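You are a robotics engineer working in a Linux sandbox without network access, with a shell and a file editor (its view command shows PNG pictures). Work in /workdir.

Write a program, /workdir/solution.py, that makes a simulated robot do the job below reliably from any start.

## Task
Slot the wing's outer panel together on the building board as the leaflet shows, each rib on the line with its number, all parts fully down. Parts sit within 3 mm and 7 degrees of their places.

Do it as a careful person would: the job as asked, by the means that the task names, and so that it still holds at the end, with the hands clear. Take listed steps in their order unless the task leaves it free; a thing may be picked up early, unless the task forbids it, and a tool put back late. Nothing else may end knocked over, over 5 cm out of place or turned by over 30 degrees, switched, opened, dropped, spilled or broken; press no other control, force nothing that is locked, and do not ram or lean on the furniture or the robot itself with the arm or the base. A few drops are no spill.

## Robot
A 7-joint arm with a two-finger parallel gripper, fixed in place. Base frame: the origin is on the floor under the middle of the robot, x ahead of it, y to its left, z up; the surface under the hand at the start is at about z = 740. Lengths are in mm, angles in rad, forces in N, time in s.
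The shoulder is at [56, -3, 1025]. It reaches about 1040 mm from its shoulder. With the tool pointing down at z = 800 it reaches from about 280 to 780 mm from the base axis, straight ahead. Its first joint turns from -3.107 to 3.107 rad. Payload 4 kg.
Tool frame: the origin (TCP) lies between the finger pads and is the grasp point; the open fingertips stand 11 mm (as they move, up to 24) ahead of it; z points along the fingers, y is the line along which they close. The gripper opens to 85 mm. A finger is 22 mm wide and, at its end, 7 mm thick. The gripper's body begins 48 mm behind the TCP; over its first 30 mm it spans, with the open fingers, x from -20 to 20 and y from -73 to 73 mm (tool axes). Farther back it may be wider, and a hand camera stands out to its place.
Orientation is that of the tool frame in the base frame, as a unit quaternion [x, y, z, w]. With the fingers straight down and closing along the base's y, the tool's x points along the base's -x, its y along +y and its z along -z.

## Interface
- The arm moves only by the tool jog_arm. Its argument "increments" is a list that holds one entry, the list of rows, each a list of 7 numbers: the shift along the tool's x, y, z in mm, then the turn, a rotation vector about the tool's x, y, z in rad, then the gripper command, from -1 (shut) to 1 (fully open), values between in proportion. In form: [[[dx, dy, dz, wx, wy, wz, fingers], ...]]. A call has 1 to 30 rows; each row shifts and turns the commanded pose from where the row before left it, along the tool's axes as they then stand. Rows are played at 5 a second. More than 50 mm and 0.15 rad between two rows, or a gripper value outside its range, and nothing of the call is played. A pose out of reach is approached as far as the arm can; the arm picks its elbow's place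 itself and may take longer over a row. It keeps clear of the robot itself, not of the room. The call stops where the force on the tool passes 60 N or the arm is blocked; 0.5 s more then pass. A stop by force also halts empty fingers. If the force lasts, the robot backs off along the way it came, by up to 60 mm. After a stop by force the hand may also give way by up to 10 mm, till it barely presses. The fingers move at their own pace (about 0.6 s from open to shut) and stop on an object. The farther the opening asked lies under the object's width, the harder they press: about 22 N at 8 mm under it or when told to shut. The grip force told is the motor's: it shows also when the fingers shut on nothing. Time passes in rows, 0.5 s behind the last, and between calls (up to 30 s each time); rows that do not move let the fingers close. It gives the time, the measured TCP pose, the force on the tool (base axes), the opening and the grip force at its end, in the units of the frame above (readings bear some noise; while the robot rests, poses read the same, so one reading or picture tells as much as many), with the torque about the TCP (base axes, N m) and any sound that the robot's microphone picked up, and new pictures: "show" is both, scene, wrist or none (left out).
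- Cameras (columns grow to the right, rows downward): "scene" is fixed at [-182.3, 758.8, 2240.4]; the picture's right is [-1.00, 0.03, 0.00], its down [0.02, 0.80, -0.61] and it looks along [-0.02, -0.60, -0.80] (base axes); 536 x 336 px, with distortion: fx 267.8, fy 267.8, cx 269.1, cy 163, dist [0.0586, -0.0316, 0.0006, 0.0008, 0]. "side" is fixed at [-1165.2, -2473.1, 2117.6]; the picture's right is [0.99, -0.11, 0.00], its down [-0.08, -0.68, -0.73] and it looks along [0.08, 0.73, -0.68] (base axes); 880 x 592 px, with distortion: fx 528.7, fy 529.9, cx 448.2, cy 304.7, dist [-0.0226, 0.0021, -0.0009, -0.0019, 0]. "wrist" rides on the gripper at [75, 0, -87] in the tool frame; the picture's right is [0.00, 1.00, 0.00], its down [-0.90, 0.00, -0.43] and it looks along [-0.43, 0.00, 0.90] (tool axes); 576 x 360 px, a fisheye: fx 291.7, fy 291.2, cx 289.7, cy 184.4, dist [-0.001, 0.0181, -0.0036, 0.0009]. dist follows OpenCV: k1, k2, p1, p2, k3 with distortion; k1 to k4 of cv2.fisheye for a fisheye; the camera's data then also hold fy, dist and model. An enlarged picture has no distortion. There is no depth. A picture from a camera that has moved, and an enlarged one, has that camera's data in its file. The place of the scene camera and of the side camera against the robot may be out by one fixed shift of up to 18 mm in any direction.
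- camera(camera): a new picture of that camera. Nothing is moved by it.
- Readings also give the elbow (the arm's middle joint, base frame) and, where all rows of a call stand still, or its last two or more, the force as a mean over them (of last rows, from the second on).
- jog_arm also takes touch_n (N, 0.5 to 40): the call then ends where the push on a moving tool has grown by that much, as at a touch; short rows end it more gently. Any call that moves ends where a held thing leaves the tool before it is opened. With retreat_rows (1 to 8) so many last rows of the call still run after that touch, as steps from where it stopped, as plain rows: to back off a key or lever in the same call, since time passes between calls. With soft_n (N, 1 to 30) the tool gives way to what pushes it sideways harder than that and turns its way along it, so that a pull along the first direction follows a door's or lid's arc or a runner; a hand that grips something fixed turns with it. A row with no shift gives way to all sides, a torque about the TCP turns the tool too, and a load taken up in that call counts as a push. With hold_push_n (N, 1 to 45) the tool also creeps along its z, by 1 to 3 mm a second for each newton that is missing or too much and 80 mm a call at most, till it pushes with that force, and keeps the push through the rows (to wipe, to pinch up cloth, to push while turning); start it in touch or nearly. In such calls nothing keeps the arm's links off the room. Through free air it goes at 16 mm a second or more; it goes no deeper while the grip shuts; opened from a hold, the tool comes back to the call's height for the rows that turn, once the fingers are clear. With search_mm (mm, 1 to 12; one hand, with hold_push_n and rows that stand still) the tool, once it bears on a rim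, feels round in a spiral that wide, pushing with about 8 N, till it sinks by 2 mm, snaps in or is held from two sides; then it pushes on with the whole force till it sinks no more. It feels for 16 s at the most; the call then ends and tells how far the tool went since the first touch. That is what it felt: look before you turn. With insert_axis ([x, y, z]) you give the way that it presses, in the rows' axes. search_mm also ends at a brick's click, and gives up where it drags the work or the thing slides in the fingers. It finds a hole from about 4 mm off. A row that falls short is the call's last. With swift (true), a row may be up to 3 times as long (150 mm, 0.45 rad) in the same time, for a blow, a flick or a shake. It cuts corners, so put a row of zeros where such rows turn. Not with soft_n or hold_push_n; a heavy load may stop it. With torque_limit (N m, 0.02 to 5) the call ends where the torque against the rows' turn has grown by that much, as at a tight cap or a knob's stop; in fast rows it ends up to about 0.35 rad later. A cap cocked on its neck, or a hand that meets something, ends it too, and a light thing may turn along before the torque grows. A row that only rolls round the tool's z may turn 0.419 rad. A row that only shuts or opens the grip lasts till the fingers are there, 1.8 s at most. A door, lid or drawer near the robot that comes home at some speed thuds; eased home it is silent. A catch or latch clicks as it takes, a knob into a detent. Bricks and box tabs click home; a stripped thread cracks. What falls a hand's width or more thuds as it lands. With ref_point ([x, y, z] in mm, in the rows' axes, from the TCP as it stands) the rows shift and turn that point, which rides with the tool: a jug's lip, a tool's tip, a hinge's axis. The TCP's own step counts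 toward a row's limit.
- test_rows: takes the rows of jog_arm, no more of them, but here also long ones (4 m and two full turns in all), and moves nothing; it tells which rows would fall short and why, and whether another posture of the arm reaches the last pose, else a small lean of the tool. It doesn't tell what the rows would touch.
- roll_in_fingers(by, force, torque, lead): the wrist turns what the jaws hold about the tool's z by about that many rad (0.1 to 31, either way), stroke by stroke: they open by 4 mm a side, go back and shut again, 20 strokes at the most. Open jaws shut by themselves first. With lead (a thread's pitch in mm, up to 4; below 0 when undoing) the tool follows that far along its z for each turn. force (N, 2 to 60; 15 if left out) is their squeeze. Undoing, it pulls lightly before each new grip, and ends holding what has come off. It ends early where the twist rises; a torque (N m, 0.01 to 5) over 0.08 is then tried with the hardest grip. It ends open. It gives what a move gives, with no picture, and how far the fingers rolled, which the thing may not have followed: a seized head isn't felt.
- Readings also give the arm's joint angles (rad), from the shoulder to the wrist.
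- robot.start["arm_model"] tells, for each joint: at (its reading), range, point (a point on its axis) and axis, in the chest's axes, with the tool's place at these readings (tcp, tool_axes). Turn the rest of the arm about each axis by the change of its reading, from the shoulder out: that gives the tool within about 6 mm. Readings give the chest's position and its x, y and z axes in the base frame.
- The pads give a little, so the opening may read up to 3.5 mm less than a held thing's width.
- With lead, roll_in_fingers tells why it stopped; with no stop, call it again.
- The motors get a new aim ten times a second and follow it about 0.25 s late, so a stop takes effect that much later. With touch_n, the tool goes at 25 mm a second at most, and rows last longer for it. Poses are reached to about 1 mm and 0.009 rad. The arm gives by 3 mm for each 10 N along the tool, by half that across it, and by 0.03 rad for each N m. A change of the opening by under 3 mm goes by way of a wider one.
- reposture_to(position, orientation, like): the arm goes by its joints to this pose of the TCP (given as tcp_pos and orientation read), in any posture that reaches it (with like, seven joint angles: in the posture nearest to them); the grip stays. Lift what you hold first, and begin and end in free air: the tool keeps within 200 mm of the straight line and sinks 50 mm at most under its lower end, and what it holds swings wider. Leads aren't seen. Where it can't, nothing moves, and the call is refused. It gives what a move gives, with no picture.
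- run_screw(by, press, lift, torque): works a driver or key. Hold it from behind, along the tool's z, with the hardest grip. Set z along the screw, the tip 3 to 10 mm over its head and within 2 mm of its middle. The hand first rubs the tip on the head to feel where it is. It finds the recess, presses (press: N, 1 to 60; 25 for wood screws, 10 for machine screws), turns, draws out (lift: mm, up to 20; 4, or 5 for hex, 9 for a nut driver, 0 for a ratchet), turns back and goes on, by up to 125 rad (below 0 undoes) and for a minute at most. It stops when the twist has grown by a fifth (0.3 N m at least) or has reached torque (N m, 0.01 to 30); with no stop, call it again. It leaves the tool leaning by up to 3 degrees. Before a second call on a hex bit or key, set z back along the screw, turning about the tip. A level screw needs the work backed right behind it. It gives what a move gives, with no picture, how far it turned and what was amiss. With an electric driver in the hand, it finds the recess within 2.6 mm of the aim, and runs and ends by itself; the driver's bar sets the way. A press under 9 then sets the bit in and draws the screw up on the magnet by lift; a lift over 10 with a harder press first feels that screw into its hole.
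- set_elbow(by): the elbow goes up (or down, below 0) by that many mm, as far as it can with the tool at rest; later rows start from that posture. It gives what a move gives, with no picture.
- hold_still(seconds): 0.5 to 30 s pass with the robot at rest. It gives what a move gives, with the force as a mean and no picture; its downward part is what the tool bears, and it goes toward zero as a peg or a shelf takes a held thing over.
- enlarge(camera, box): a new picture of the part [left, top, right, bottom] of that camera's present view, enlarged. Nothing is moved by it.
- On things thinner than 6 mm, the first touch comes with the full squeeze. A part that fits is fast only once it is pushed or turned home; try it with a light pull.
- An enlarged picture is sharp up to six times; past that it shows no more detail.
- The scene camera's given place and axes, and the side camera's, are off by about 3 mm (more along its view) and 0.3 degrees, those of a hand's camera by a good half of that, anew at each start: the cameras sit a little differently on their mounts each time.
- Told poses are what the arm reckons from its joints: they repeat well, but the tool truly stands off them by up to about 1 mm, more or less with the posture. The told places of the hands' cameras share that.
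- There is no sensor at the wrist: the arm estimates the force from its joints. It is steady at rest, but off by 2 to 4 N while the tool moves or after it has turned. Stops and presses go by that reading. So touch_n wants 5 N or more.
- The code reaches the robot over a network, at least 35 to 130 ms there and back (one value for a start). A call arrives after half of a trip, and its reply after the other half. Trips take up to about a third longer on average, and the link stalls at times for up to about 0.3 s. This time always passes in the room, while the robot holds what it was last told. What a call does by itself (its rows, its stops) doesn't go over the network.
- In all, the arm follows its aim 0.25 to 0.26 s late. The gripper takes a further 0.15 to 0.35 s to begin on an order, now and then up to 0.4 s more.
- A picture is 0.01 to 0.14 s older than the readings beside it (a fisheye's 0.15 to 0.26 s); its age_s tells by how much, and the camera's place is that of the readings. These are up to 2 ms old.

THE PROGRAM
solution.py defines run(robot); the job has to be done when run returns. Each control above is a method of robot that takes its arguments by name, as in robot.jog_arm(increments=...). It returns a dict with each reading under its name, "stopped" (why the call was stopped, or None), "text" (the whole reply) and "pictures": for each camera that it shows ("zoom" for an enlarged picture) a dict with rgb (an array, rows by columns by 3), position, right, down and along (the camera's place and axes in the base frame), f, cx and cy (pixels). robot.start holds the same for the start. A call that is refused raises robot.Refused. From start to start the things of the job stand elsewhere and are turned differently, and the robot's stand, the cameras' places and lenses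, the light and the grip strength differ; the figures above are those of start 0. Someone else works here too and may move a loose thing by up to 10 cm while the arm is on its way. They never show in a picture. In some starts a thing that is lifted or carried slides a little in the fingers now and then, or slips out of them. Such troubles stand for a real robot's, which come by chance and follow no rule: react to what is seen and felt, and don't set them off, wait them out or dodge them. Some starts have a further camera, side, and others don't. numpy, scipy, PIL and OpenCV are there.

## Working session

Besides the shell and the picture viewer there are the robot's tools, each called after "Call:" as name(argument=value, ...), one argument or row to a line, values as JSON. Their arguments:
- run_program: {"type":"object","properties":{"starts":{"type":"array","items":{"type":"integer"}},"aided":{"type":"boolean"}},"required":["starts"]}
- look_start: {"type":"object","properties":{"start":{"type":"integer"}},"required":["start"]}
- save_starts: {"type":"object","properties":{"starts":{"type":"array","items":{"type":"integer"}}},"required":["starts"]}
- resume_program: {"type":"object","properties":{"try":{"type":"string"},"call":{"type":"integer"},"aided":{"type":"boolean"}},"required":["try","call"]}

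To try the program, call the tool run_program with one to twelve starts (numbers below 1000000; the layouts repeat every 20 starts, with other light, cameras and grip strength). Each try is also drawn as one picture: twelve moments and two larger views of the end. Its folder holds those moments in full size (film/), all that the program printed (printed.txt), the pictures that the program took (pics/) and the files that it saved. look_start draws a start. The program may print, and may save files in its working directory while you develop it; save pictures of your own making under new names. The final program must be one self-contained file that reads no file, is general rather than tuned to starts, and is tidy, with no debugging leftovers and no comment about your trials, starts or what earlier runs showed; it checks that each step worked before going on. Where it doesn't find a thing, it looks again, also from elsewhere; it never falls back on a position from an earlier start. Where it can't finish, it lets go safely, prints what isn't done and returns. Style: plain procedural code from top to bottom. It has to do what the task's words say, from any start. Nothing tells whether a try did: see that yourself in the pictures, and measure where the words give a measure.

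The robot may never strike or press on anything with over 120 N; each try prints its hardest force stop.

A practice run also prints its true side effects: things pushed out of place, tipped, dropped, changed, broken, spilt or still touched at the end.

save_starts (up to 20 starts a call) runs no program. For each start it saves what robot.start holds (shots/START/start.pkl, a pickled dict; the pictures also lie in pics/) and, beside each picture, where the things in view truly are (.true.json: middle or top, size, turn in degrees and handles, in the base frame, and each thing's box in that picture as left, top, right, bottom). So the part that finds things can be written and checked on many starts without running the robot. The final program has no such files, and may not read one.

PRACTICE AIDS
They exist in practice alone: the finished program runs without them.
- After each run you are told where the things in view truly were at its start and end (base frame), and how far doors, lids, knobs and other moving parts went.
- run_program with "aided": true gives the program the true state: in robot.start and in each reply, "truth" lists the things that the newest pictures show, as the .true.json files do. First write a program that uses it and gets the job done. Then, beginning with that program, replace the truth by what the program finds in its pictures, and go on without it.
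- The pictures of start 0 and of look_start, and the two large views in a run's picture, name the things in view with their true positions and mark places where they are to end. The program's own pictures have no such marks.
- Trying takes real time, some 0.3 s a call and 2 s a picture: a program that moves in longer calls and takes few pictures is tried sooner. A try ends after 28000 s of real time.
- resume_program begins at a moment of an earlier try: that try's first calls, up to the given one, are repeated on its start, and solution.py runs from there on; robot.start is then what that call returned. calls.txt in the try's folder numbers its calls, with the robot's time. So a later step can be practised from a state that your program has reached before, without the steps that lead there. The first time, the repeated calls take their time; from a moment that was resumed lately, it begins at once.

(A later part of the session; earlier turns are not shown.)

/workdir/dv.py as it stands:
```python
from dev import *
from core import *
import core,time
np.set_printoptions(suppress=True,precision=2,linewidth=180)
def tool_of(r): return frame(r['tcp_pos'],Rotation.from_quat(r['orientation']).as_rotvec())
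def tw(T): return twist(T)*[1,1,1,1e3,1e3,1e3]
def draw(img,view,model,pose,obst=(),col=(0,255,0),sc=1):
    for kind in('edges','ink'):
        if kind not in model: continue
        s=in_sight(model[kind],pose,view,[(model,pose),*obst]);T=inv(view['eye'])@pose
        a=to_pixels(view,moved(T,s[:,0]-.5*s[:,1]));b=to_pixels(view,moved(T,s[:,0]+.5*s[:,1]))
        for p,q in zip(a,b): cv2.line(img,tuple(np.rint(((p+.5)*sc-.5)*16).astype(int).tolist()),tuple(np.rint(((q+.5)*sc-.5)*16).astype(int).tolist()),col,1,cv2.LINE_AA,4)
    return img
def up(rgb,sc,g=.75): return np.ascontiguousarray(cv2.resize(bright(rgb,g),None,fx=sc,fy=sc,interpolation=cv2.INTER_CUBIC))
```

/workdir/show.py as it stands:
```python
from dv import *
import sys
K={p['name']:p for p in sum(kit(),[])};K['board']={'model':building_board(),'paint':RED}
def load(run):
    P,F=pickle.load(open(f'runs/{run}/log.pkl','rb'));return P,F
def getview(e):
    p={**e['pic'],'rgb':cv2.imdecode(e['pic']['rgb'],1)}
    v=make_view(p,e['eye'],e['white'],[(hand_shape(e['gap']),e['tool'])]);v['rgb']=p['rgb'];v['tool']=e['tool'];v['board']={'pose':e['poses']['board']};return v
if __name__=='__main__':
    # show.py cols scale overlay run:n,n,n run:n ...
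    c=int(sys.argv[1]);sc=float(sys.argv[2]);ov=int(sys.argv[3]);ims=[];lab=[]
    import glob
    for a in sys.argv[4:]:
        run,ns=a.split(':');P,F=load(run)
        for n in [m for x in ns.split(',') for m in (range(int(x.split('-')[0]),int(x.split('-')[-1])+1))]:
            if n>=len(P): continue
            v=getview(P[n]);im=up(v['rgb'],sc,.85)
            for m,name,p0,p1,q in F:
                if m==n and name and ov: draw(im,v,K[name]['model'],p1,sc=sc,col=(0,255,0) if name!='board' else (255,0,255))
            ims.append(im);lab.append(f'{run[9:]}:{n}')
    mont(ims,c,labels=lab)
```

Call:
run_program(
  starts=[124,125,126,127,128,129,130,131,132,133,134,140],
  aided=true,
)

```text
start 124: the program ran to its end; ended at 713 s after 334 calls; force stops 0; side effects: none; picture: runs/029_start124/film.png
truly, at the start (base frame, mm): main spar middle [169.0, 326.0, 761.0], turned -45.0 degrees; thin spar cap middle [185.0, 341.0, 754.0], turned -45.0 degrees; leading edge middle [201.0, 357.0, 758.0], turned -45.0 degrees; rear spar middle [218.0, 375.0, 758.0], turned -45.0 degrees; trailing edge middle [237.0, 394.0, 757.0], turned -45.0 degrees; top spar middle [257.0, 414.0, 755.0], turned -45.0 degrees; wing rib middle [511.0, 299.0, 761.0], turned -43.0 degrees; wing rib middle [528.0, 277.0, 761.0], turned -43.0 degrees; wing rib middle [554.0, 263.0, 761.0], turned -43.0 degrees; wing rib middle [571.0, 240.0, 761.0], turned -43.0 degrees; wing rib middle [589.0, 218.0, 761.0], turned -43.0 degrees; wing rib middle [614.0, 205.0, 761.0], turned -43.0 degrees; wing rib middle [632.0, 183.0, 761.0], turned -43.0 degrees; wing rib middle [656.0, 168.0, 761.0], turned -43.0 degrees; wing rib middle [672.0, 143.0, 761.0],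 turned -43.0 degrees; wing rib middle [695.0, 127.0, 761.0], turned -43.0 degrees
truly, at the end (base frame, mm): main spar middle [307.0, 483.0, 764.0], turned -45.0 degrees; thin spar cap middle [176.0, 335.0, 754.0], turned -45.0 degrees; leading edge middle [277.0, 454.0, 761.0], turned -43.0 degrees; rear spar middle [351.0, 527.0, 761.0], turned -45.0 degrees; trailing edge middle [252.0, 431.0, 741.0], turned -45.0 degrees; top spar middle [248.0, 407.0, 755.0], turned -45.0 degrees; wing rib middle [511.0, 299.0, 761.0], turned -43.0 degrees; wing rib middle [528.0, 277.0, 761.0], turned -43.0 degrees; wing rib middle [554.0, 263.0, 761.0], turned -43.0 degrees; wing rib middle [571.0, 240.0, 761.0], turned -43.0 degrees; wing rib middle [589.0, 218.0, 761.0], turned -43.0 degrees; wing rib middle [614.0, 205.0, 761.0], turned -43.0 degrees; wing rib middle [632.0, 183.0, 761.0], turned -43.0 degrees; wing rib middle [656.0, 168.0, 761.0], turned -43.0 degrees; wing rib middle [672.0, 143.0, 761.0], turned -43.0 degrees; wing rib middle [695.0, 127.0, 761.0], turned -43.0 degrees

start 125: the program ran to its end; ended at 763 s after 343 calls; force stops 0; side effects: none; picture: runs/029_start125/film.png
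truly, at the start (base frame, mm): main spar middle [112.0, 435.0, 761.0], turned -45.0 degrees; thin spar cap middle [128.0, 450.0, 754.0], turned -45.0 degrees; leading edge middle [144.0, 466.0, 758.0], turned -45.0 degrees; rear spar middle [161.0, 483.0, 758.0], turned -45.0 degrees; trailing edge middle [181.0, 503.0, 757.0], turned -45.0 degrees; top spar middle [200.0, 522.0, 755.0], turned -45.0 degrees; wing rib middle [500.0, 458.0, 761.0], turned -59.0 degrees; wing rib middle [511.0, 431.0, 761.0], turned -59.0 degrees; wing rib middle [532.0, 411.0, 761.0], turned -59.0 degrees; wing rib middle [542.0, 385.0, 761.0], turned -59.0 degrees; wing rib middle [552.0, 358.0, 761.0], turned -59.0 degrees; wing rib middle [574.0, 338.0, 761.0], turned -59.0 degrees; wing rib middle [584.0, 312.0, 761.0], turned -59.0 degrees; wing rib middle [603.0, 291.0, 761.0], turned -59.0 degrees; wing rib middle [611.0, 263.0, 761.0], turned -59.0 degrees; wing rib middle [630.0, 241.0, 761.0], turned -59.0 degrees
truly, at the end (base frame, mm): main spar middle [293.0, 545.0, 764.0], turned -46.0 degrees; thin spar cap middle [128.0, 450.0, 754.0], turned -45.0 degrees; leading edge middle [144.0, 466.0, 758.0], turned -45.0 degrees; rear spar middle [161.0, 483.0, 758.0], turned -45.0 degrees; trailing edge middle [181.0, 503.0, 757.0], turned -45.0 degrees; top spar middle [200.0, 522.0, 755.0], turned -45.0 degrees; wing rib middle [500.0, 458.0, 761.0], turned -59.0 degrees; wing rib middle [511.0, 431.0, 761.0], turned -59.0 degrees; wing rib middle [532.0, 411.0, 761.0], turned -59.0 degrees; wing rib middle [542.0, 385.0, 761.0], turned -59.0 degrees; wing rib middle [552.0, 358.0, 761.0], turned -59.0 degrees; wing rib middle [574.0, 338.0, 761.0], turned -59.0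 degrees; wing rib middle [584.0, 312.0, 761.0], turned -59.0 degrees; wing rib middle [603.0, 291.0, 761.0], turned -59.0 degrees; wing rib middle [611.0, 263.0, 761.0], turned -59.0 degrees; wing rib middle [630.0, 241.0, 761.0], turned -59.0 degrees

start 126: the program ran to its end; ended at 662 s after 259 calls; force stops 0; side effects: none; picture: runs/029_start126/film.png
truly, at the start (base frame, mm): main spar middle [77.0, 412.0, 761.0], turned -44.0 degrees; thin spar cap middle [92.0, 428.0, 754.0], turned -44.0 degrees; leading edge middle [108.0, 444.0, 758.0], turned -44.0 degrees; rear spar middle [125.0, 462.0, 758.0], turned -44.0 degrees; trailing edge middle [144.0, 482.0, 757.0], turned -44.0 degrees; top spar middle [163.0, 501.0, 755.0], turned -44.0 degrees; wing rib middle [459.0, 427.0, 761.0], turned -49.0 degrees; wing rib middle [474.0, 403.0, 761.0], turned -49.0 degrees; wing rib middle [498.0, 387.0, 761.0], turned -49.0 degrees; wing rib middle [512.0, 362.0, 761.0], turned -49.0 degrees; wing rib middle [527.0, 338.0, 761.0], turned -49.0 degrees; wing rib middle [551.0, 321.0, 761.0], turned -49.0 degrees; wing rib middle [566.0, 297.0, 761.0], turned -49.0 degrees; wing rib middle [588.0, 280.0, 761.0], turned -49.0 degrees; wing rib middle [601.0, 253.0, 761.0], turned -49.0 degrees; wing rib middle [622.0, 235.0, 761.0], turned -49.0 degrees
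truly, at the end (base frame, mm): main spar middle [77.0, 412.0, 761.0], turned -44.0 degrees; thin spar cap middle [92.0, 428.0, 754.0], turned -44.0 degrees; leading edge middle [108.0, 444.0, 758.0], turned -44.0 degrees; rear spar middle [125.0, 463.0, 758.0], turned -44.0 degrees; trailing edge middle [144.0, 482.0, 757.0], turned -44.0 degrees; top spar middle [163.0, 501.0, 755.0], turned -44.0 degrees; wing rib middle [461.0, 429.0, 761.0], turned -49.0 degrees; wing rib middle [474.0, 403.0, 761.0], turned -49.0 degrees; wing rib middle [498.0, 387.0, 761.0], turned -49.0 degrees; wing rib middle [513.0, 363.0, 761.0], turned -50.0 degrees; wing rib middle [527.0, 338.0, 761.0], turned -49.0 degrees; wing rib middle [551.0, 321.0, 761.0], turned -49.0 degrees; wing rib middle [566.0, 297.0, 761.0], turned -49.0 degrees; wing rib middle [588.0, 280.0, 761.0], turned -49.0 degrees; wing rib middle [601.0, 253.0, 761.0], turned -49.0 degrees; wing rib middle [622.0, 235.0, 761.0], turned -49.0 degrees

start 127: the program ran to its end; ended at 702 s after 377 calls; force stops 0; side effects: none; picture: runs/029_start127/film.png
truly, at the start (base frame, mm): main spar middle [228.0, 405.0, 761.0], turned -46.0 degrees; thin spar cap middle [243.0, 420.0, 754.0], turned -46.0 degrees; leading edge middle [260.0, 436.0, 758.0], turned -46.0 degrees; rear spar middle [277.0, 453.0, 758.0], turned -46.0 degrees; trailing edge middle [297.0, 473.0, 757.0], turned -46.0 degrees; top spar middle [316.0, 492.0, 755.0], turned -46.0 degrees; wing rib middle [570.0, 409.0, 761.0], turned -39.0 degrees; wing rib middle [589.0, 388.0, 761.0], turned -39.0 degrees; wing rib middle [616.0, 377.0, 761.0], turned -39.0 degrees; wing rib middle [634.0, 355.0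, 761.0], turned -39.0 degrees; wing rib middle [653.0, 334.0, 761.0], turned -39.0 degrees; wing rib middle [680.0, 322.0, 761.0], turned -39.0 degrees; wing rib middle [699.0, 301.0, 761.0], turned -39.0 degrees; wing rib middle [724.0, 288.0, 761.0], turned -39.0 degrees; wing rib middle [741.0, 264.0, 761.0], turned -39.0 degrees; wing rib middle [766.0, 250.0, 761.0], turned -39.0 degrees
truly, at the end (base frame, mm): main spar middle [379.0, 554.0, 764.0], turned -45.0 degrees; thin spar cap middle [240.0, 427.0, 754.0], turned -45.0 degrees; leading edge middle [256.0, 443.0, 758.0], turned -45.0 degrees; rear spar middle [273.0, 460.0, 759.0], turned 135.0 degrees; trailing edge middle [288.0, 476.0, 762.0], turned -49.0 degrees; top spar middle [312.0, 499.0, 755.0], turned -45.0 degrees; wing rib middle [572.0, 411.0, 761.0], turned -39.0 degrees; wing rib middle [591.0, 390.0, 761.0], turned -39.0 degrees; wing rib middle [617.0, 379.0, 761.0], turned -39.0 degrees; wing rib middle [636.0, 357.0, 761.0], turned -39.0 degrees; wing rib middle [655.0, 336.0, 761.0], turned -39.0 degrees; wing rib middle [681.0, 324.0, 761.0], turned -39.0 degrees; wing rib middle [700.0, 303.0, 761.0], turned -39.0 degrees; wing rib middle [725.0, 290.0, 761.0], turned -39.0 degrees; wing rib middle [742.0, 266.0, 761.0], turned -39.0 degrees; wing rib middle [767.0, 252.0, 761.0], turned -39.0 degrees

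start 128: the program ran to its end; ended at 720 s after 375 calls; force stops 0; side effects: none; picture: runs/029_start128/film.png
truly, at the start (base frame, mm): main spar middle [253.0, 454.0, 761.0], turned -44.0 degrees; thin spar cap middle [269.0, 470.0, 754.0], turned -44.0 degrees; leading edge middle [285.0, 486.0, 758.0], turned -44.0 degrees; rear spar middle [302.0, 503.0, 758.0], turned -44.0 degrees; trailing edge middle [321.0, 523.0, 757.0], turned -44.0 degrees; top spar middle [340.0, 543.0, 755.0], turned -44.0 degrees; wing rib middle [609.0, 445.0, 761.0], turned -53.0 degrees; wing rib middle [622.0, 419.0, 761.0], turned -53.0 degrees; wing rib middle [645.0, 402.0, 761.0], turned -53.0 degrees; wing rib middle [658.0, 376.0, 761.0], turned -53.0 degrees; wing rib middle [671.0, 351.0, 761.0], turned -53.0 degrees; wing rib middle [694.0, 333.0, 761.0], turned -53.0 degrees; wing rib middle [707.0, 308.0, 761.0], turned -53.0 degrees; wing rib middle [728.0, 289.0, 761.0], turned -53.0 degrees; wing rib middle [739.0, 262.0, 761.0], turned -53.0 degrees; wing rib middle [759.0, 242.0, 761.0], turned -53.0 degrees
truly, at the end (base frame, mm): main spar middle [379.0, 625.0, 764.0], turned -45.0 degrees; thin spar cap middle [264.0, 464.0, 754.0], turned -44.0 degrees; leading edge middle [294.0, 499.0, 762.0], turned -44.0 degrees; rear spar middle [422.0, 668.0, 761.0], turned -45.0 degrees; trailing edge middle [316.0, 518.0, 757.0], turned -44.0 degrees; top spar middle [335.0, 537.0, 755.0], turned -44.0 degrees; wing rib middle [609.0, 445.0, 761.0], turned -53.0 degrees; wing rib middle [622.0, 419.0, 761.0], turned -53.0 degrees; wing rib middle [645.0, 402.0, 761.0], turned -53.0 degrees; wing rib middle [658.0, 376.0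, 761.0], turned -53.0 degrees; wing rib middle [671.0, 351.0, 761.0], turned -53.0 degrees; wing rib middle [694.0, 333.0, 761.0], turned -53.0 degrees; wing rib middle [707.0, 308.0, 761.0], turned -53.0 degrees; wing rib middle [728.0, 289.0, 761.0], turned -53.0 degrees; wing rib middle [739.0, 262.0, 761.0], turned -53.0 degrees; wing rib middle [759.0, 242.0, 761.0], turned -53.0 degrees

start 129: the program ran to its end; ended at 709 s after 401 calls; force stops 0; side effects: wp rib1 is still touched; picture: runs/029_start129/film.png
truly, at the start (base frame, mm): main spar middle [159.0, 407.0, 761.0], turned -45.0 degrees; thin spar cap middle [175.0, 422.0, 754.0], turned -45.0 degrees; leading edge middle [191.0, 438.0, 758.0], turned -45.0 degrees; rear spar middle [208.0, 455.0, 758.0], turned -45.0 degrees; trailing edge middle [228.0, 475.0, 757.0], turned -45.0 degrees; top spar middle [247.0, 494.0, 755.0], turned -45.0 degrees; wing rib middle [545.0, 392.0, 761.0], turned -42.0 degrees; wing rib middle [563.0, 370.0, 761.0], turned -42.0 degrees; wing rib middle [589.0, 357.0, 761.0], turned -42.0 degrees; wing rib middle [606.0, 334.0, 761.0], turned -42.0 degrees; wing rib middle [624.0, 313.0, 761.0], turned -42.0 degrees; wing rib middle [650.0, 300.0, 761.0], turned -42.0 degrees; wing rib middle [668.0, 278.0, 761.0], turned -42.0 degrees; wing rib middle [693.0, 263.0, 761.0], turned -42.0 degrees; wing rib middle [708.0, 239.0, 761.0], turned -42.0 degrees; wing rib middle [732.0, 223.0, 761.0], turned -42.0 degrees
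truly, at the end (base frame, mm): main spar middle [308.0, 554.0, 764.0], turned -45.0 degrees; thin spar cap middle [175.0, 423.0, 754.0], turned -45.0 degrees; leading edge middle [278.0, 524.0, 761.0], turned -43.0 degrees; rear spar middle [352.0, 597.0, 761.0], turned -45.0 degrees; trailing edge middle [392.0, 638.0, 763.0], turned -50.0 degrees; top spar middle [248.0, 495.0, 755.0], turned -45.0 degrees; wing rib middle [545.0, 392.0, 761.0], turned -42.0 degrees; wing rib middle [563.0, 370.0, 761.0], turned -42.0 degrees; wing rib middle [203.0, 686.0, 814.0], turned -45.0 degrees; wing rib middle [607.0, 334.0, 761.0], turned -42.0 degrees; wing rib middle [625.0, 312.0, 761.0], turned -42.0 degrees; wing rib middle [651.0, 299.0, 761.0], turned -42.0 degrees; wing rib middle [669.0, 277.0, 761.0], turned -42.0 degrees; wing rib middle [693.0, 263.0, 761.0], turned -42.0 degrees; wing rib middle [709.0, 239.0, 761.0], turned -42.0 degrees; wing rib middle [733.0, 223.0, 761.0], turned -42.0 degrees

start 130: the program ran to its end; ended at 656 s after 286 calls; force stops 0; side effects: none; picture: runs/029_start130/film.png
truly, at the start (base frame, mm): main spar middle [113.0, 436.0, 761.0], turned -43.0 degrees; thin spar cap middle [129.0, 452.0, 754.0], turned -43.0 degrees; leading edge middle [144.0, 469.0, 758.0], turned -43.0 degrees; rear spar middle [161.0, 486.0, 758.0], turned -43.0 degrees; trailing edge middle [180.0, 507.0, 757.0], turned -43.0 degrees; top spar middle [198.0, 526.0, 755.0], turned -43.0 degrees; wing rib middle [485.0, 468.0, 761.0], turned -50.0 degrees; wing rib middle [499.0, 443.0, 761.0], turned -50.0 degrees; wing rib middle [523.0, 427.0, 761.0], turned -50.0 degrees; wing rib middle [537.0, 402.0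, 761.0], turned -50.0 degrees; wing rib middle [551.0, 377.0, 761.0], turned -50.0 degrees; wing rib middle [575.0, 361.0, 761.0], turned -50.0 degrees; wing rib middle [590.0, 336.0, 761.0], turned -50.0 degrees; wing rib middle [612.0, 318.0, 761.0], turned -50.0 degrees; wing rib middle [624.0, 292.0, 761.0], turned -50.0 degrees; wing rib middle [645.0, 273.0, 761.0], turned -50.0 degrees
truly, at the end (base frame, mm): main spar middle [113.0, 436.0, 761.0], turned -43.0 degrees; thin spar cap middle [129.0, 452.0, 754.0], turned -43.0 degrees; leading edge middle [144.0, 469.0, 758.0], turned -43.0 degrees; rear spar middle [161.0, 486.0, 758.0], turned -43.0 degrees; trailing edge middle [180.0, 507.0, 757.0], turned -43.0 degrees; top spar middle [198.0, 526.0, 755.0], turned -43.0 degrees; wing rib middle [485.0, 468.0, 761.0], turned -50.0 degrees; wing rib middle [499.0, 443.0, 761.0], turned -50.0 degrees; wing rib middle [522.0, 428.0, 761.0], turned -50.0 degrees; wing rib middle [538.0, 400.0, 761.0], turned -50.0 degrees; wing rib middle [551.0, 377.0, 761.0], turned -50.0 degrees; wing rib middle [575.0, 361.0, 761.0], turned -50.0 degrees; wing rib middle [590.0, 336.0, 761.0], turned -50.0 degrees; wing rib middle [612.0, 318.0, 761.0], turned -50.0 degrees; wing rib middle [624.0, 292.0, 761.0], turned -50.0 degrees; wing rib middle [645.0, 273.0, 761.0], turned -50.0 degrees

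start 131: the program ran to its end; ended at 679 s after 331 calls; force stops 0; side effects: wp main is still touched; picture: runs/029_start131/film.png
truly, at the start (base frame, mm): main spar middle [192.0, 422.0, 761.0], turned -44.0 degrees; thin spar cap middle [208.0, 438.0, 754.0], turned -44.0 degrees; leading edge middle [223.0, 454.0, 758.0], turned -44.0 degrees; rear spar middle [240.0, 472.0, 758.0], turned -44.0 degrees; trailing edge middle [259.0, 492.0, 757.0], turned -44.0 degrees; top spar middle [278.0, 512.0, 755.0], turned -44.0 degrees; wing rib middle [565.0, 406.0, 761.0], turned -43.0 degrees; wing rib middle [583.0, 383.0, 761.0], turned -43.0 degrees; wing rib middle [609.0, 370.0, 761.0], turned -43.0 degrees; wing rib middle [625.0, 347.0, 761.0], turned -43.0 degrees; wing rib middle [643.0, 324.0, 761.0], turned -43.0 degrees; wing rib middle [668.0, 311.0, 761.0], turned -43.0 degrees; wing rib middle [686.0, 288.0, 761.0], turned -43.0 degrees; wing rib middle [710.0, 273.0, 761.0], turned -43.0 degrees; wing rib middle [725.0, 248.0, 761.0], turned -43.0 degrees; wing rib middle [748.0, 232.0, 761.0], turned -43.0 degrees
truly, at the end (base frame, mm): main spar middle [292.0, 524.0, 742.0], turned -43.0 degrees; thin spar cap middle [208.0, 438.0, 754.0], turned -44.0 degrees; leading edge middle [223.0, 454.0, 758.0], turned -44.0 degrees; rear spar middle [240.0, 472.0, 758.0], turned -44.0 degrees; trailing edge middle [259.0, 492.0, 757.0], turned -44.0 degrees; top spar middle [278.0, 512.0, 755.0], turned -44.0 degrees; wing rib middle [567.0, 404.0, 761.0], turned -43.0 degrees; wing rib middle [583.0, 383.0, 761.0], turned -43.0 degrees; wing rib middle [609.0, 370.0, 761.0], turned -43.0 degrees; wing rib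 middle [625.0, 347.0, 761.0], turned -43.0 degrees; wing rib middle [643.0, 324.0, 761.0], turned -43.0 degrees; wing rib middle [668.0, 311.0, 761.0], turned -43.0 degrees; wing rib middle [686.0, 288.0, 761.0], turned -43.0 degrees; wing rib middle [710.0, 273.0, 761.0], turned -43.0 degrees; wing rib middle [725.0, 248.0, 761.0], turned -43.0 degrees; wing rib middle [748.0, 232.0, 761.0], turned -43.0 degrees

start 132: the program ran to its end; ended at 696 s after 263 calls; force stops 0; side effects: none; picture: runs/029_start132/film.png
truly, at the start (base frame, mm): main spar middle [288.0, 293.0, 761.0], turned -92.0 degrees; thin spar cap middle [310.0, 292.0, 754.0], turned -92.0 degrees; leading edge middle [333.0, 291.0, 758.0], turned -92.0 degrees; rear spar middle [357.0, 290.0, 758.0], turned -92.0 degrees; trailing edge middle [385.0, 289.0, 757.0], turned -92.0 degrees; top spar middle [412.0, 288.0, 755.0], turned -92.0 degrees; wing rib middle [494.0, 11.0, 761.0], turned -66.0 degrees; wing rib middle [501.0, -16.0, 761.0], turned -66.0 degrees; wing rib middle [519.0, -39.0, 761.0], turned -66.0 degrees; wing rib middle [525.0, -66.0, 761.0], turned -66.0 degrees; wing rib middle [532.0, -94.0, 761.0], turned -66.0 degrees; wing rib middle [551.0, -116.0, 761.0], turned -66.0 degrees; wing rib middle [558.0, -144.0, 761.0], turned -66.0 degrees; wing rib middle [574.0, -167.0, 761.0], turned -66.0 degrees; wing rib middle [578.0, -196.0, 761.0], turned -66.0 degrees; wing rib middle [594.0, -220.0, 761.0], turned -66.0 degrees
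truly, at the end (base frame, mm): main spar middle [291.0, 294.0, 762.0], turned 88.0 degrees; thin spar cap middle [309.0, 292.0, 754.0], turned -92.0 degrees; leading edge middle [332.0, 291.0, 758.0], turned -92.0 degrees; rear spar middle [356.0, 290.0, 758.0], turned -92.0 degrees; trailing edge middle [384.0, 289.0, 757.0], turned -92.0 degrees; top spar middle [411.0, 288.0, 755.0], turned -92.0 degrees; wing rib middle [494.0, 10.0, 761.0], turned -66.0 degrees; wing rib middle [501.0, -16.0, 761.0], turned -66.0 degrees; wing rib middle [519.0, -39.0, 761.0], turned -66.0 degrees; wing rib middle [525.0, -67.0, 761.0], turned -66.0 degrees; wing rib middle [533.0, -95.0, 761.0], turned -66.0 degrees; wing rib middle [551.0, -116.0, 761.0], turned -66.0 degrees; wing rib middle [558.0, -144.0, 761.0], turned -66.0 degrees; wing rib middle [574.0, -167.0, 761.0], turned -66.0 degrees; wing rib middle [578.0, -196.0, 761.0], turned -66.0 degrees; wing rib middle [594.0, -220.0, 761.0], turned -66.0 degrees

start 133: the program ran to its end; ended at 707 s after 363 calls; force stops 0; side effects: wp trail is still touched; picture: runs/029_start133/film.png
truly, at the start (base frame, mm): main spar middle [59.0, 422.0, 761.0], turned -45.0 degrees; thin spar cap middle [75.0, 438.0, 754.0], turned -45.0 degrees; leading edge middle [91.0, 454.0, 758.0], turned -45.0 degrees; rear spar middle [109.0, 471.0, 758.0], turned -45.0 degrees; trailing edge middle [128.0, 490.0, 757.0], turned -45.0 degrees; top spar middle [148.0, 509.0, 755.0], turned -45.0 degrees; wing rib middle [375.0, 435.0, 761.0], turned -40.0 degrees; wing rib middle [394.0, 413.0, 761.0], turned -40.0 degrees; wing rib middle [420.0, 402.0, 761.0], turned -40.0 degrees; wing rib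 middle [438.0, 379.0, 761.0], turned -40.0 degrees; wing rib middle [457.0, 358.0, 761.0], turned -40.0 degrees; wing rib middle [484.0, 346.0, 761.0], turned -40.0 degrees; wing rib middle [502.0, 325.0, 761.0], turned -40.0 degrees; wing rib middle [528.0, 311.0, 761.0], turned -40.0 degrees; wing rib middle [544.0, 288.0, 761.0], turned -40.0 degrees; wing rib middle [569.0, 273.0, 761.0], turned -40.0 degrees
truly, at the end (base frame, mm): main spar middle [202.0, 589.0, 764.0], turned -45.0 degrees; thin spar cap middle [77.0, 439.0, 754.0], turned -45.0 degrees; leading edge middle [171.0, 560.0, 767.0], turned -43.0 degrees; rear spar middle [246.0, 633.0, 761.0], turned -45.0 degrees; trailing edge middle [130.0, 492.0, 786.0], turned -45.0 degrees; top spar middle [149.0, 511.0, 755.0], turned -45.0 degrees; wing rib middle [375.0, 435.0, 761.0], turned -40.0 degrees; wing rib middle [394.0, 413.0, 761.0], turned -40.0 degrees; wing rib middle [420.0, 402.0, 761.0], turned -40.0 degrees; wing rib middle [438.0, 379.0, 761.0], turned -40.0 degrees; wing rib middle [457.0, 358.0, 761.0], turned -40.0 degrees; wing rib middle [484.0, 346.0, 761.0], turned -40.0 degrees; wing rib middle [502.0, 325.0, 761.0], turned -40.0 degrees; wing rib middle [528.0, 311.0, 761.0], turned -40.0 degrees; wing rib middle [544.0, 288.0, 761.0], turned -40.0 degrees; wing rib middle [569.0, 273.0, 761.0], turned -40.0 degrees

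start 134: the program ran to its end; ended at 699 s after 351 calls; force stops 0; side effects: wp lead is still touched; picture: runs/029_start134/film.png
truly, at the start (base frame, mm): main spar middle [265.0, 361.0, 761.0], turned -46.0 degrees; thin spar cap middle [281.0, 377.0, 754.0], turned -46.0 degrees; leading edge middle [298.0, 393.0, 758.0], turned -46.0 degrees; rear spar middle [315.0, 409.0, 758.0], turned -46.0 degrees; trailing edge middle [335.0, 429.0, 757.0], turned -46.0 degrees; top spar middle [355.0, 447.0, 755.0], turned -46.0 degrees; wing rib middle [597.0, 381.0, 761.0], turned -38.0 degrees; wing rib middle [617.0, 361.0, 761.0], turned -38.0 degrees; wing rib middle [644.0, 349.0, 761.0], turned -38.0 degrees; wing rib middle [662.0, 328.0, 761.0], turned -38.0 degrees; wing rib middle [682.0, 307.0, 761.0], turned -38.0 degrees; wing rib middle [709.0, 296.0, 761.0], turned -38.0 degrees; wing rib middle [728.0, 275.0, 761.0], turned -38.0 degrees; wing rib middle [753.0, 263.0, 761.0], turned -38.0 degrees; wing rib middle [771.0, 239.0, 761.0], turned -38.0 degrees; wing rib middle [796.0, 226.0, 761.0], turned -38.0 degrees
truly, at the end (base frame, mm): main spar middle [379.0, 554.0, 764.0], turned -45.0 degrees; thin spar cap middle [283.0, 379.0, 754.0], turned -46.0 degrees; leading edge middle [299.0, 394.0, 761.0], turned 134.0 degrees; rear spar middle [422.0, 598.0, 761.0], turned -45.0 degrees; trailing edge middle [337.0, 432.0, 757.0], turned -46.0 degrees; top spar middle [357.0, 451.0, 755.0], turned -46.0 degrees; wing rib middle [597.0, 381.0, 761.0], turned -38.0 degrees; wing rib middle [617.0, 361.0, 761.0], turned -38.0 degrees; wing rib middle [644.0, 349.0, 761.0], turned -38.0 degrees; wing rib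 middle [662.0, 328.0, 761.0], turned -38.0 degrees; wing rib middle [682.0, 307.0, 761.0], turned -38.0 degrees; wing rib middle [709.0, 296.0, 761.0], turned -38.0 degrees; wing rib middle [728.0, 275.0, 761.0], turned -38.0 degrees; wing rib middle [753.0, 263.0, 761.0], turned -38.0 degrees; wing rib middle [771.0, 239.0, 761.0], turned -38.0 degrees; wing rib middle [796.0, 226.0, 761.0], turned -38.0 degrees

start 140: the program ran to its end; ended at 611 s after 295 calls; force stops 0; side effects: none; picture: runs/029_start140/film.png
truly, at the start (base frame, mm): main spar middle [301.0, 111.0, 761.0], turned -90.0 degrees; thin spar cap middle [323.0, 111.0, 754.0], turned -90.0 degrees; leading edge middle [346.0, 111.0, 758.0], turned -90.0 degrees; rear spar middle [370.0, 111.0, 758.0], turned -90.0 degrees; trailing edge middle [398.0, 112.0, 757.0], turned -90.0 degrees; top spar middle [425.0, 112.0, 755.0], turned -90.0 degrees; wing rib middle [535.0, -215.0, 761.0], turned -79.0 degrees; wing rib middle [536.0, -244.0, 761.0], turned -79.0 degrees; wing rib middle [549.0, -270.0, 761.0], turned -79.0 degrees; wing rib middle [549.0, -298.0, 761.0], turned -79.0 degrees; wing rib middle [550.0, -326.0, 761.0], turned -79.0 degrees; wing rib middle [563.0, -352.0, 761.0], turned -79.0 degrees; wing rib middle [564.0, -381.0, 761.0], turned -79.0 degrees; wing rib middle [574.0, -407.0, 761.0], turned -79.0 degrees; wing rib middle [572.0, -436.0, 761.0], turned -79.0 degrees; wing rib middle [582.0, -463.0, 761.0], turned -79.0 degrees
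truly, at the end (base frame, mm): main spar middle [509.0, 74.0, 764.0], turned -90.0 degrees; thin spar cap middle [323.0, 111.0, 754.0], turned -90.0 degrees; leading edge middle [492.0, 14.0, 760.0], turned -90.0 degrees; rear spar middle [571.0, 74.0, 761.0], turned -90.0 degrees; trailing edge middle [398.0, 112.0, 757.0], turned -90.0 degrees; top spar middle [424.0, 112.0, 755.0], turned -90.0 degrees; wing rib middle [535.0, -215.0, 761.0], turned -79.0 degrees; wing rib middle [536.0, -244.0, 761.0], turned -79.0 degrees; wing rib middle [549.0, -270.0, 761.0], turned -79.0 degrees; wing rib middle [549.0, -298.0, 761.0], turned -79.0 degrees; wing rib middle [550.0, -326.0, 761.0], turned -79.0 degrees; wing rib middle [563.0, -352.0, 761.0], turned -79.0 degrees; wing rib middle [564.0, -381.0, 761.0], turned -79.0 degrees; wing rib middle [574.0, -407.0, 761.0], turned -79.0 degrees; wing rib middle [572.0, -436.0, 761.0], turned -79.0 degrees; wing rib middle [582.0, -463.0, 761.0], turned -79.0 degrees
```

```bash
cd /workdir; python3 dr.py 029 | sed 's/G(short/G(/g; s/ sk-\?0.0)/)/g; s/DROP lost/DROP/g; s/ p-\?0 / /g' | cut -c1-800
```

```text
== 029_start124 
   [15]servo tray: DROP [19]S(z756 r-0 a0.8) G(-0.2 place x0 z-4) put-3.26 => servo tray ok
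   [20]main spar: DROP [25]S(z760 r-94 a0.78) G(0.1 stand_up x0 z9 sk1.6) [26]flipped4.0 put-3.05 G(-0.2 place x0 z3) seat-0.89
   [32]rear spar: DROP [37]S(z761 r2 a0.67) G(0.0 place x0 z2) seat-0.54
   [41]leading edge: lost G(-0.8 place x0 z1) seat0.33
   [47]trailing edge: DROP [52]S(z752 r-109 a0.86) nofree [52]SLIDE(h24,1,45)
   [54]rib 1: [59]S(z757 r14 a0.83) nofree [59]SLIDE(h4,1,45)
   [61]rib 1: [66]S(z749 r-124 a0.72) nofree [66]SLIDE(h24,1,45)
   [68]rib 1: [73]S(z747 r-141 a0.78) nofree [73]SLIDE(h21,1,45)
   [74]top spar: limit END[74]
== 029_start125 
   [15]brace: DROP G(-0.1 place x-20 z7) DROP [20]S(z753 r-13 a0.79) G(-0.3 place x-20 z7 sk0.2) put0.44 => brace ok
   [21]servo tray: DROP [25]S(z753 r-23 a0.91) G(-1.0 put_back x0 z-1 sk-0.1) [25]missed42.8 [29]S(z753 p-1 r21 a0.91) G(0.1 put_back x-1 z-4 sk0.1) put-4.99 G(-0.4 place x0 z-4) DROP G(-0.9 place x0 z-4) put-4.48 => servo tray ok
   [32]servo: DROP [36]S(z771 p28 r-179 a0.34) ? hunt0.59 [40]S(z771 r-0 a0.72) G(-0.5 place x0 z18) DROP [44]S(z760 r0 a0) ? hunt0.34 [48]S(z761 r-91 a0.61) G(-1.2 stand_up x0 z16 sk1.5) [49]flipped12.0 put3.27 [53]S(z756 r-0 a0.73) G(-0.4 place x0 z18) put0.22 => servo ok
   [54]main spar: DROP [59]S(z762 r-56 a0.83) G(-0.3 stand_up x0 z8 sk1.2) [59]missed10.4 G(-0.1 lay_out x-55 z5 sk1.0) [61]missed8.0 [66]S(z763 r-0 a0.71) nofree [66]SLIDE(h18,-1,45)
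   [68]rib 1: [73]S(z763 r0 a0.67) limit END[73]
== 029_start126 
   [15]brace: DROP [19]S(z759 p-5 r-16 a0.28) ? hunt0.79 [23]S(z741 r-90 a0.93) G(-0.1 lay_out x10 z8 sk1.6) laid20.16 -1.57 [27]S(z746 r88 a0.91) nofree [27]SLIDE(h4,1,1) => brace FAILED
   [28]servo tray: DROP [32]S(z751 r16 a0.92) G(-0.0 put_back x0 z-4) put-2.58 G(0.3 place x0 z-4) DROP [37]S(z742 p-1 r0 a0.9) G(0.5 put_back x18 z-2) put-0.33 G(0.1 place x0 z-4) put-4.33 => servo tray ok
   [39]servo: DROP [43]S(z755 p10 r1 a0.42) ? hunt0.86 [47]S(z759 p-5 r-1 a0.42) hunt0.21 [50]S(z760 r0 a0) hunt0.61 [57]S(z750 p-8 r-180 a0.56) hunt0.08 hunt0.68 [64]S(z750 p-11 r179 a0.57) G(0.0 lay_out x0 z15 sk-3.1) laid11.19 2.44 [68]S(z759 p20 r180 a0.64) limit END[68]
== 029_start127 
   [15]brace: DROP [19]S(z752 r-90 a0.88) G(-0.6 stand_up x-5 z8 sk1.6) [20]flipped2.9 put-0.82 G(0.1 place x-20 z7) DROP [25]S(z752 r0 a0.93) G(-0.4 place x-20 z11) put-0.41 => brace ok
   [26]servo tray: DROP [30]S(z743 p2 r-4 a0.92) nofree [30]SLIDE(h6,1,11)
   [32]rib 1: [36]S(z743 p-2 r4 a0.92) nofree [36]SLIDE(h6,1,3) => servo tray FAILED
   [37]servo: DROP [41]S(z760 r0 a0) ? hunt0.71 [45]S(z770 r-0 a0.73) G(-0.6 place x0 z18) DROP G(-0.3 place x0 z18) put-1.58 => servo ok
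   [47]main spar: DROP [52]S(z773 p-1 r0 a0.81) G(-0.4 place x0 z3) seat0.87
   [56]rear spar: DROP [61]S(z759 r71 a0.78) nofree [61]SLIDE(h8,-1,45)
   [63]rib 1: [68]S(z758 r87 a0.88) G(-0.6 lay_out x180 z6 sk-1.5) laid-1.65 1.57 [73]S(z758 r91 a0.87) nofree [73]SLIDE(h4,1,45)
   [75]rib 1: [80]S(z759 r90 a0.84) G(-0.9 lay_out x180 z6 sk-1.6) laid-0.89 1.57 limit END[82]
== 029_start128 
   [15]brace: DROP G(-0.2 place x-20 z7) DROP [20]S(z744 r105 a0.79) G(-0.2 lay_out x35 z8 sk-1.7) L laid20.26 1.57 [24]S(z752 r-149 a0.72) nofree [24]SLIDE(h15,-1,4)
   [26]rib 1: nofree [27]SLIDE(h15,-1,3)
   [29]rib 1: nofree [30]SLIDE(h15,-1,3)
   [32]rib 1: nofree [33]SLIDE(h15,-1,3)
   [35]rib 1: nofree [36]SLIDE(h15,-1,3)
   [38]rib 1: => brace FAILED
   [40]servo tray: DROP G(0.2 place x0 z-4) DROP [45]S(z753 r-1 a0.82) G(-0.2 place x0 z-4) put-5.03 => servo tray ok
   [46]servo: DROP [50]S(z756 r-1 a0.69) G(-0.7 place x0 z18) DROP G(-0.2 place x0 z18) put-0.9 => servo ok
   [52]main spar: DROP [57]S(z760 r0 a0) ? hunt0.48 [61]S(z763 r0 a0.69) G(-1.0 place x0 z3) seat-0.1
   [65]rear spar: DROP [70]S(z766 p-2 r-0 a0.69) G(-0.5 place x0 z2) seat0.1
   [74]leading edge: DROP [79]S(z757 r74 a0.87) limit END[79]
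== 029_start129 
   [15]servo tray: DROP [19]S(z744 p-4 r2 a0.93) G(0.1 put_back x-18 z-2) put-0.6 G(-0.5 place x0 z-4) put-4.3 => servo tray ok
   [21]main spar: DROP [26]S(z769 r170 a0.28) ? hunt0.56 [30]S(z763 r0 a0.75) G(-0.3 place x0 z3) seat-1.32
   [34]rear spar: DROP [39]S(z761 r-1 a0.73) G(0.5 place x0 z2) seat-0.09
   [43]leading edge: DROP [48]S(z760 r-88 a0.96) G(0.1 lay_out x-150 z6 sk1.6) L G(-0.3 lay_out x-125 z6 sk1.7) laid4.89 -0.96 G(-0.5 lay_out x0 z4 sk1.0) laid0.7 -0.34 G(-0.6 place x0 z0 sk0.1) seat1.51
   [58]trailing edge: DROP [63]S(z764 r27 a0.92) G(-0.4 place x-5 z-1 sk-0.5) seat3.36 seat3.55
   [68]rib 1: DROP [72]S(z755 r0 a0.89) G(-0.4 put_back x100 z8) put0.08 G(-1.0 place x25 z8) limit END[73]
== 029_start130 
   [15]brace: DROP [19]S(z741 r90 a0.92) G(0.2 lay_out x-45 z8 sk-1.6) [19]missed5.9 [23]S(z741 r90 a0) ? hunt0.77 [27]S(z741 r89 a0.85) G(-0.1 stand_up x0 z8 sk-1.6) [28]flipped2.9 put-0.64 G(0.2 place x-20 z7) DROP G(-0.2 place x-20 z7) put0.18 => brace ok
   [31]servo tray: DROP G(-0.3 place x0 z-4) DROP [36]S(z760 r0 a0) ? hunt1.19 [40]S(z741 r-0 a0.9) G(1.1 put_back x-18 z-2) put-0.34 G(-0.8 place x0 z-4) put-3.47 => servo tray ok
   [42]servo: DROP [46]S(z746 r-91 a0.61) G(-0.4 stand_up x0 z16 sk1.6) [47]flipped11.5 put-0.59 [51]S(z755 p1 r0 a0.79) G(-0.3 place x0 z18) DROP [55]S(z760 r0 a0) ? hunt0.76 [59]S(z771 p-10 r21 a0.43) hunt0.15 hunt0.76 [66]S(z764 p-12 r163 a0.39) hunt0.35 limit END[66]
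== 029_start131 
   [15]brace: DROP [19]S(z749 p9 r-89 a0.87) G(-0.6 stand_up x0 z8 sk1.5) [20]flipped2.8 put-0.55 G(0.1 place x-20 z7) DROP [25]S(z760 r0 a0) ? hunt0.7 [29]S(z765 p-20 r0 a0.94) G(-0.0 place x-20 z7) put0.27 => brace ok
   [30]servo tray: DROP [34]S(z756 r0 a0.85) G(-0.4 place x0 z-4) DROP [38]S(z753 r-23 a0.96) G(-0.6 put_back x0 z-1 sk-0.1) [38]missed42.0 [42]S(z752 r23 a0.95) G(-0.2 put_back x-0 z-4) put-3.07 G(2.5 place x0 z-4) [43]missed28.4 [47]S(z751 r19 a0.94) G(8.9 place x0 z-4 sk-0.3) [47]missed40.0 nofree [48]SLIDE(h15,1,15)
   [50]rib 1: [54]S(z751 r-19 a0.92) G(-0.0 put_back x0 z-4) put-5.17 => servo tray FAILED
   [56]servo: DROP [60]S(z760 r0 a0) ? hunt0.68 [64]S(z752 p20 r-105 a0.47) hunt0.44 [67]S(z754 p14 r-101 a0.64) nofree [67]SLIDE(h19,-1,4)
   [69]rib 1: nofree [70]SLIDE(h20,-1,0) => servo FAILED
   [71]main spar: DROP [76]S(z742 r92 a0.77) nofree [76]SLIDE(h5,-1,45) limit END[76]
== 029_start132 
   [15]brace: DROP G(0.1 place x-20 z7) DROP G(-0.2 place x-20 z7) put0.18 => brace ok
   [18]servo tray: DROP [22]S(z745 p-6 r3 a0.8) G(-0.3 place x0 z-1 sk-0.1) DROP [26]S(z745 p5 r-4 a0.86) G(-0.1 place x0 z-1) L => servo tray ok
   [27]servo: DROP [31]S(z760 r0 a0) ? hunt0.86 [35]S(z762 p4 r-172 a0.23) hunt0.25 [38]S(z754 p-5 r-155 a0.32) hunt0.69 [45]S(z758 p-27 r155 a0.34) hunt0.49 [48]S(z760 p30 r148 a0.35) hunt0.7 [55]S(z761 p22 r-155 a0.37) hunt0.32 [58]S(z762 p3 r-176 a0.35) => servo FAILED
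   [59]main spar: DROP [64]S(z760 r0 a0) ? hunt0.72 [68]S(z768 p2 r-51 a0.84) G(0.3 place x-5 z3 sk0.4) lost [73]S(z763 r-180 a0.64) G(-0.4 lay_out x0 z14 sk3.1) laid3.91 -2.44 [78]S(z762 r30 a0.77) limit END[78]
== 029_start133 
   [15]servo tray: DROP [19]S(z760 r0 a0) ? hunt1.19 [23]S(z742 r0 a0.84) G(0.5 put_back x-0 z-2) put-2.83 G(-0.2 place x0 z-4) put-3.43 => servo tray ok
   [25]main spar: DROP [30]S(z749 r-1 a0.75) nofree [30]SLIDE(h18,1,45)
   [38]rear spar: DROP [43]S(z760 r0 a0) ? hunt0.57 [47]S(z761 r0 a0.74) G(-0.8 place x0 z2) seat0.97
   [51]leading edge: DROP [56]S(z760 r-88 a0.97) nofree [56]SLIDE(h10,1,45)
   [58]rib 1: [63]S(z760 r-89 a0.96) nofree [63]SLIDE(h10,1,45)
   [65]rib 1: laid-2.46 -0.65 [72]S(z758 p-1 r65 a0.85) G(-0.5 place x0 z-0 sk-0.6) seat1.25
   [76]trailing edge: limit END[76]
== 029_start134 
   [15]servo tray: DROP [19]S(z755 r0 a0.85) G(-1.1 place x0 z-4) put-4.06 => servo tray ok
   [20]main spar: DROP [25]S(z766 r1 a0.78) G(-0.5 place x0 z8) seat-0.03
   [29]rear spar: DROP G(-1.4 place x0 z7) seat0.41
   [35]leading edge: DROP [40]S(z778 r-97 a0.73) G(-0.2 lay_out x0 z6 sk1.5) [40]missed3.9 [45]S(z760 r-89 a0.92) G(-0.0 lay_out x-165 z6 sk1.7) laid-0.84 -0.95 [50]S(z755 r67 a0.93) G(-0.5 lay_out x0 z1 sk-0.9) laid-1.32 0.17 [55]S(z757 r8 a0.83) G(1.2 place x0 z-1 sk-0.1) seat-0.38 [61]S(z756 r90 a0.85) G(-0.4 lay_out x0 z6 sk-1.5) laid-2.22 0.77 [66]S(z758 r-111 a0.85) G(-0.2 lay_out x0 z6 sk1.6) laid1.09 -0.94 [71]S(z759 r-117 a0.97) G(0.4 lay_out x0 z7 sk1.7) limit END[71]
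== 029_start140 
   [15]servo: DROP [19]S(z760 r0 a0) ? hunt0.25 [23]S(z760 r0 a0) hunt0.09 hunt0.0 hunt0.16 [34]S(z760 r0 a0) hunt0.05 => servo FAILED
   [35]main spar: DROP [40]S(z760 r0 a0) ? hunt0.61 [44]S(z763 r0 a0.73) G(-0.3 place x0 z3) DROP [49]S(z756 r-90 a0.8) G(-0.1 stand_up x0 z9 sk1.6) [50]flipped3.9 put0.6 [55]S(z764 p1 r-4 a0.81) G(-0.3 place x0 z3 sk0.1) seat-0.05
   [59]rear spar: DROP [64]S(z760 r0 a0) ? hunt0.55 [68]S(z760 r0 a0.75) G(-0.1 place x0 z2) DROP G(-0.3 place x0 z2) seat-0.15
   [74]leading edge: DROP [79]S(z760 r0 a0) ? hunt0.85 [83]S(z760 r-90 a0.9) nofree [83]SLIDE(h10,-1,45)
   [85]rib 1: limit END[85]
```

```bash
cd /workdir; OMP_NUM_THREADS=1 python3 show.py 5 0.62 0 029_start126:41,43 029_start130:57,59 029_start131:65,67 029_start132:33,35 029_start140:20,19 029_start127:28,30 029_start129:67 029_start133:75 029_start124:51; grep -h "trailing\|leading" runs/029_start129/notes.txt runs/029_start133/notes.txt | sed -E 's/ +/ /g' | cut -c1-150 | tail -32
```

```text
[52] check leading edge [-1.4 0.4 0.3 26.2 -2.3 5. ] 1.11 0.91 428.6
[54] check leading edge [-0.3 -1.1 -0.5 11.3 -0.8 1.7] 0.76 0.73 466.0
[55] held leading edge [ 0. -0.2 0.6 -2.7 -5.8 1.5] 1.0
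[55] seated leading edge 1.51
[57] check leading edge [-0. 0.4 -0.3 -1.3 -1.4 0.7] 0.92 0.91 500.7
[58] see trailing edge [-0.2 1.6 0. -4.8 -0. 0.9] 1.12 1.0 503.7
[58] TROUBLE trailing edge lost 517.3 [396.0, 613.6, 823.4] 12.0
[58] TRUTH [('trailing edge', [386.0, 606.0, 764.0], -49.0, 27)]
[60] check trailing edge [ 6.8 -0.2 -1.4 -0.2 -7.9 21.3] 0.0 0.33 526.0
[63] study trailing edge [ 0.1 71.6 36.8 51.9 48.6]
[64] held trailing edge [0. 0. 1. 2.9 4.8 0.1] 0.92
[64] seated trailing edge 3.36
[65] held trailing edge [0. 0. 1. 2.6 5.7 0.3] 0.92
[65] seated trailing edge 3.55
[67] check trailing edge [-0.2 -0.1 -0.1 -5.9 1.6 3.8] 0.7 0.64 634.3
[68] TRUTH [('trailing edge', [392.0, 638.0, 763.0], -50.0, 19)]
[51] see leading edge [ 0.5 0.2 0.1 -0.4 -0.1 2.7] 1.07 0.97 412.8
[51] TROUBLE leading edge lost 425.8 [194.5, 555.0, 824.7] 0.0
[51] TRUTH [('leading edge', [203.0, 562.0, 760.0], -44.0, 90)]
[53] check leading edge [ -4.1 -3.5 -0.9 -4. 10.7 -39. ] 0.03 0.51 434.7
[56] study leading edge [ 2.4 77.1 74.8 84.7 69. ]
[57] see trailing edge [ 0.2 0.3 -0.1 -5.5 -0.1 2.4] 1.13 1.0 469.4
[60] check leading edge [ 4.7 0.4 0.1 5.2 0.6 -2.4] 0.86 0.95 485.9
[63] study leading edge [63.8 76.1 74.5 83.4 79.3]
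[64] see trailing edge [-0.4 0.2 0. -3.8 0.2 -1.2] 1.12 1.0 525.9
[67] check leading edge [ 1.7 0.1 -0.6 6.6 -1.3 -1.4] 0.9 0.95 540.8
[69] check leading edge [ -0.5 -1.3 -4.4 11. -2.2 -30.5] 0.73 0.62 588.1
[72] study leading edge [32.6 75.9 89. 97.1 75. ]
[73] held leading edge [ 0. 0.5 0.4 -7.1 -1. 3.5] 0.4
[73] seated leading edge 1.25
[75] check leading edge [-0.3 -0. 0. -6.2 0.3 0.5] 0.57 0.56 685.6
[76] see trailing edge [ 0.1 0.8 0.3 -1.6 0. 6.7] 1.12 1.0 696.8
```

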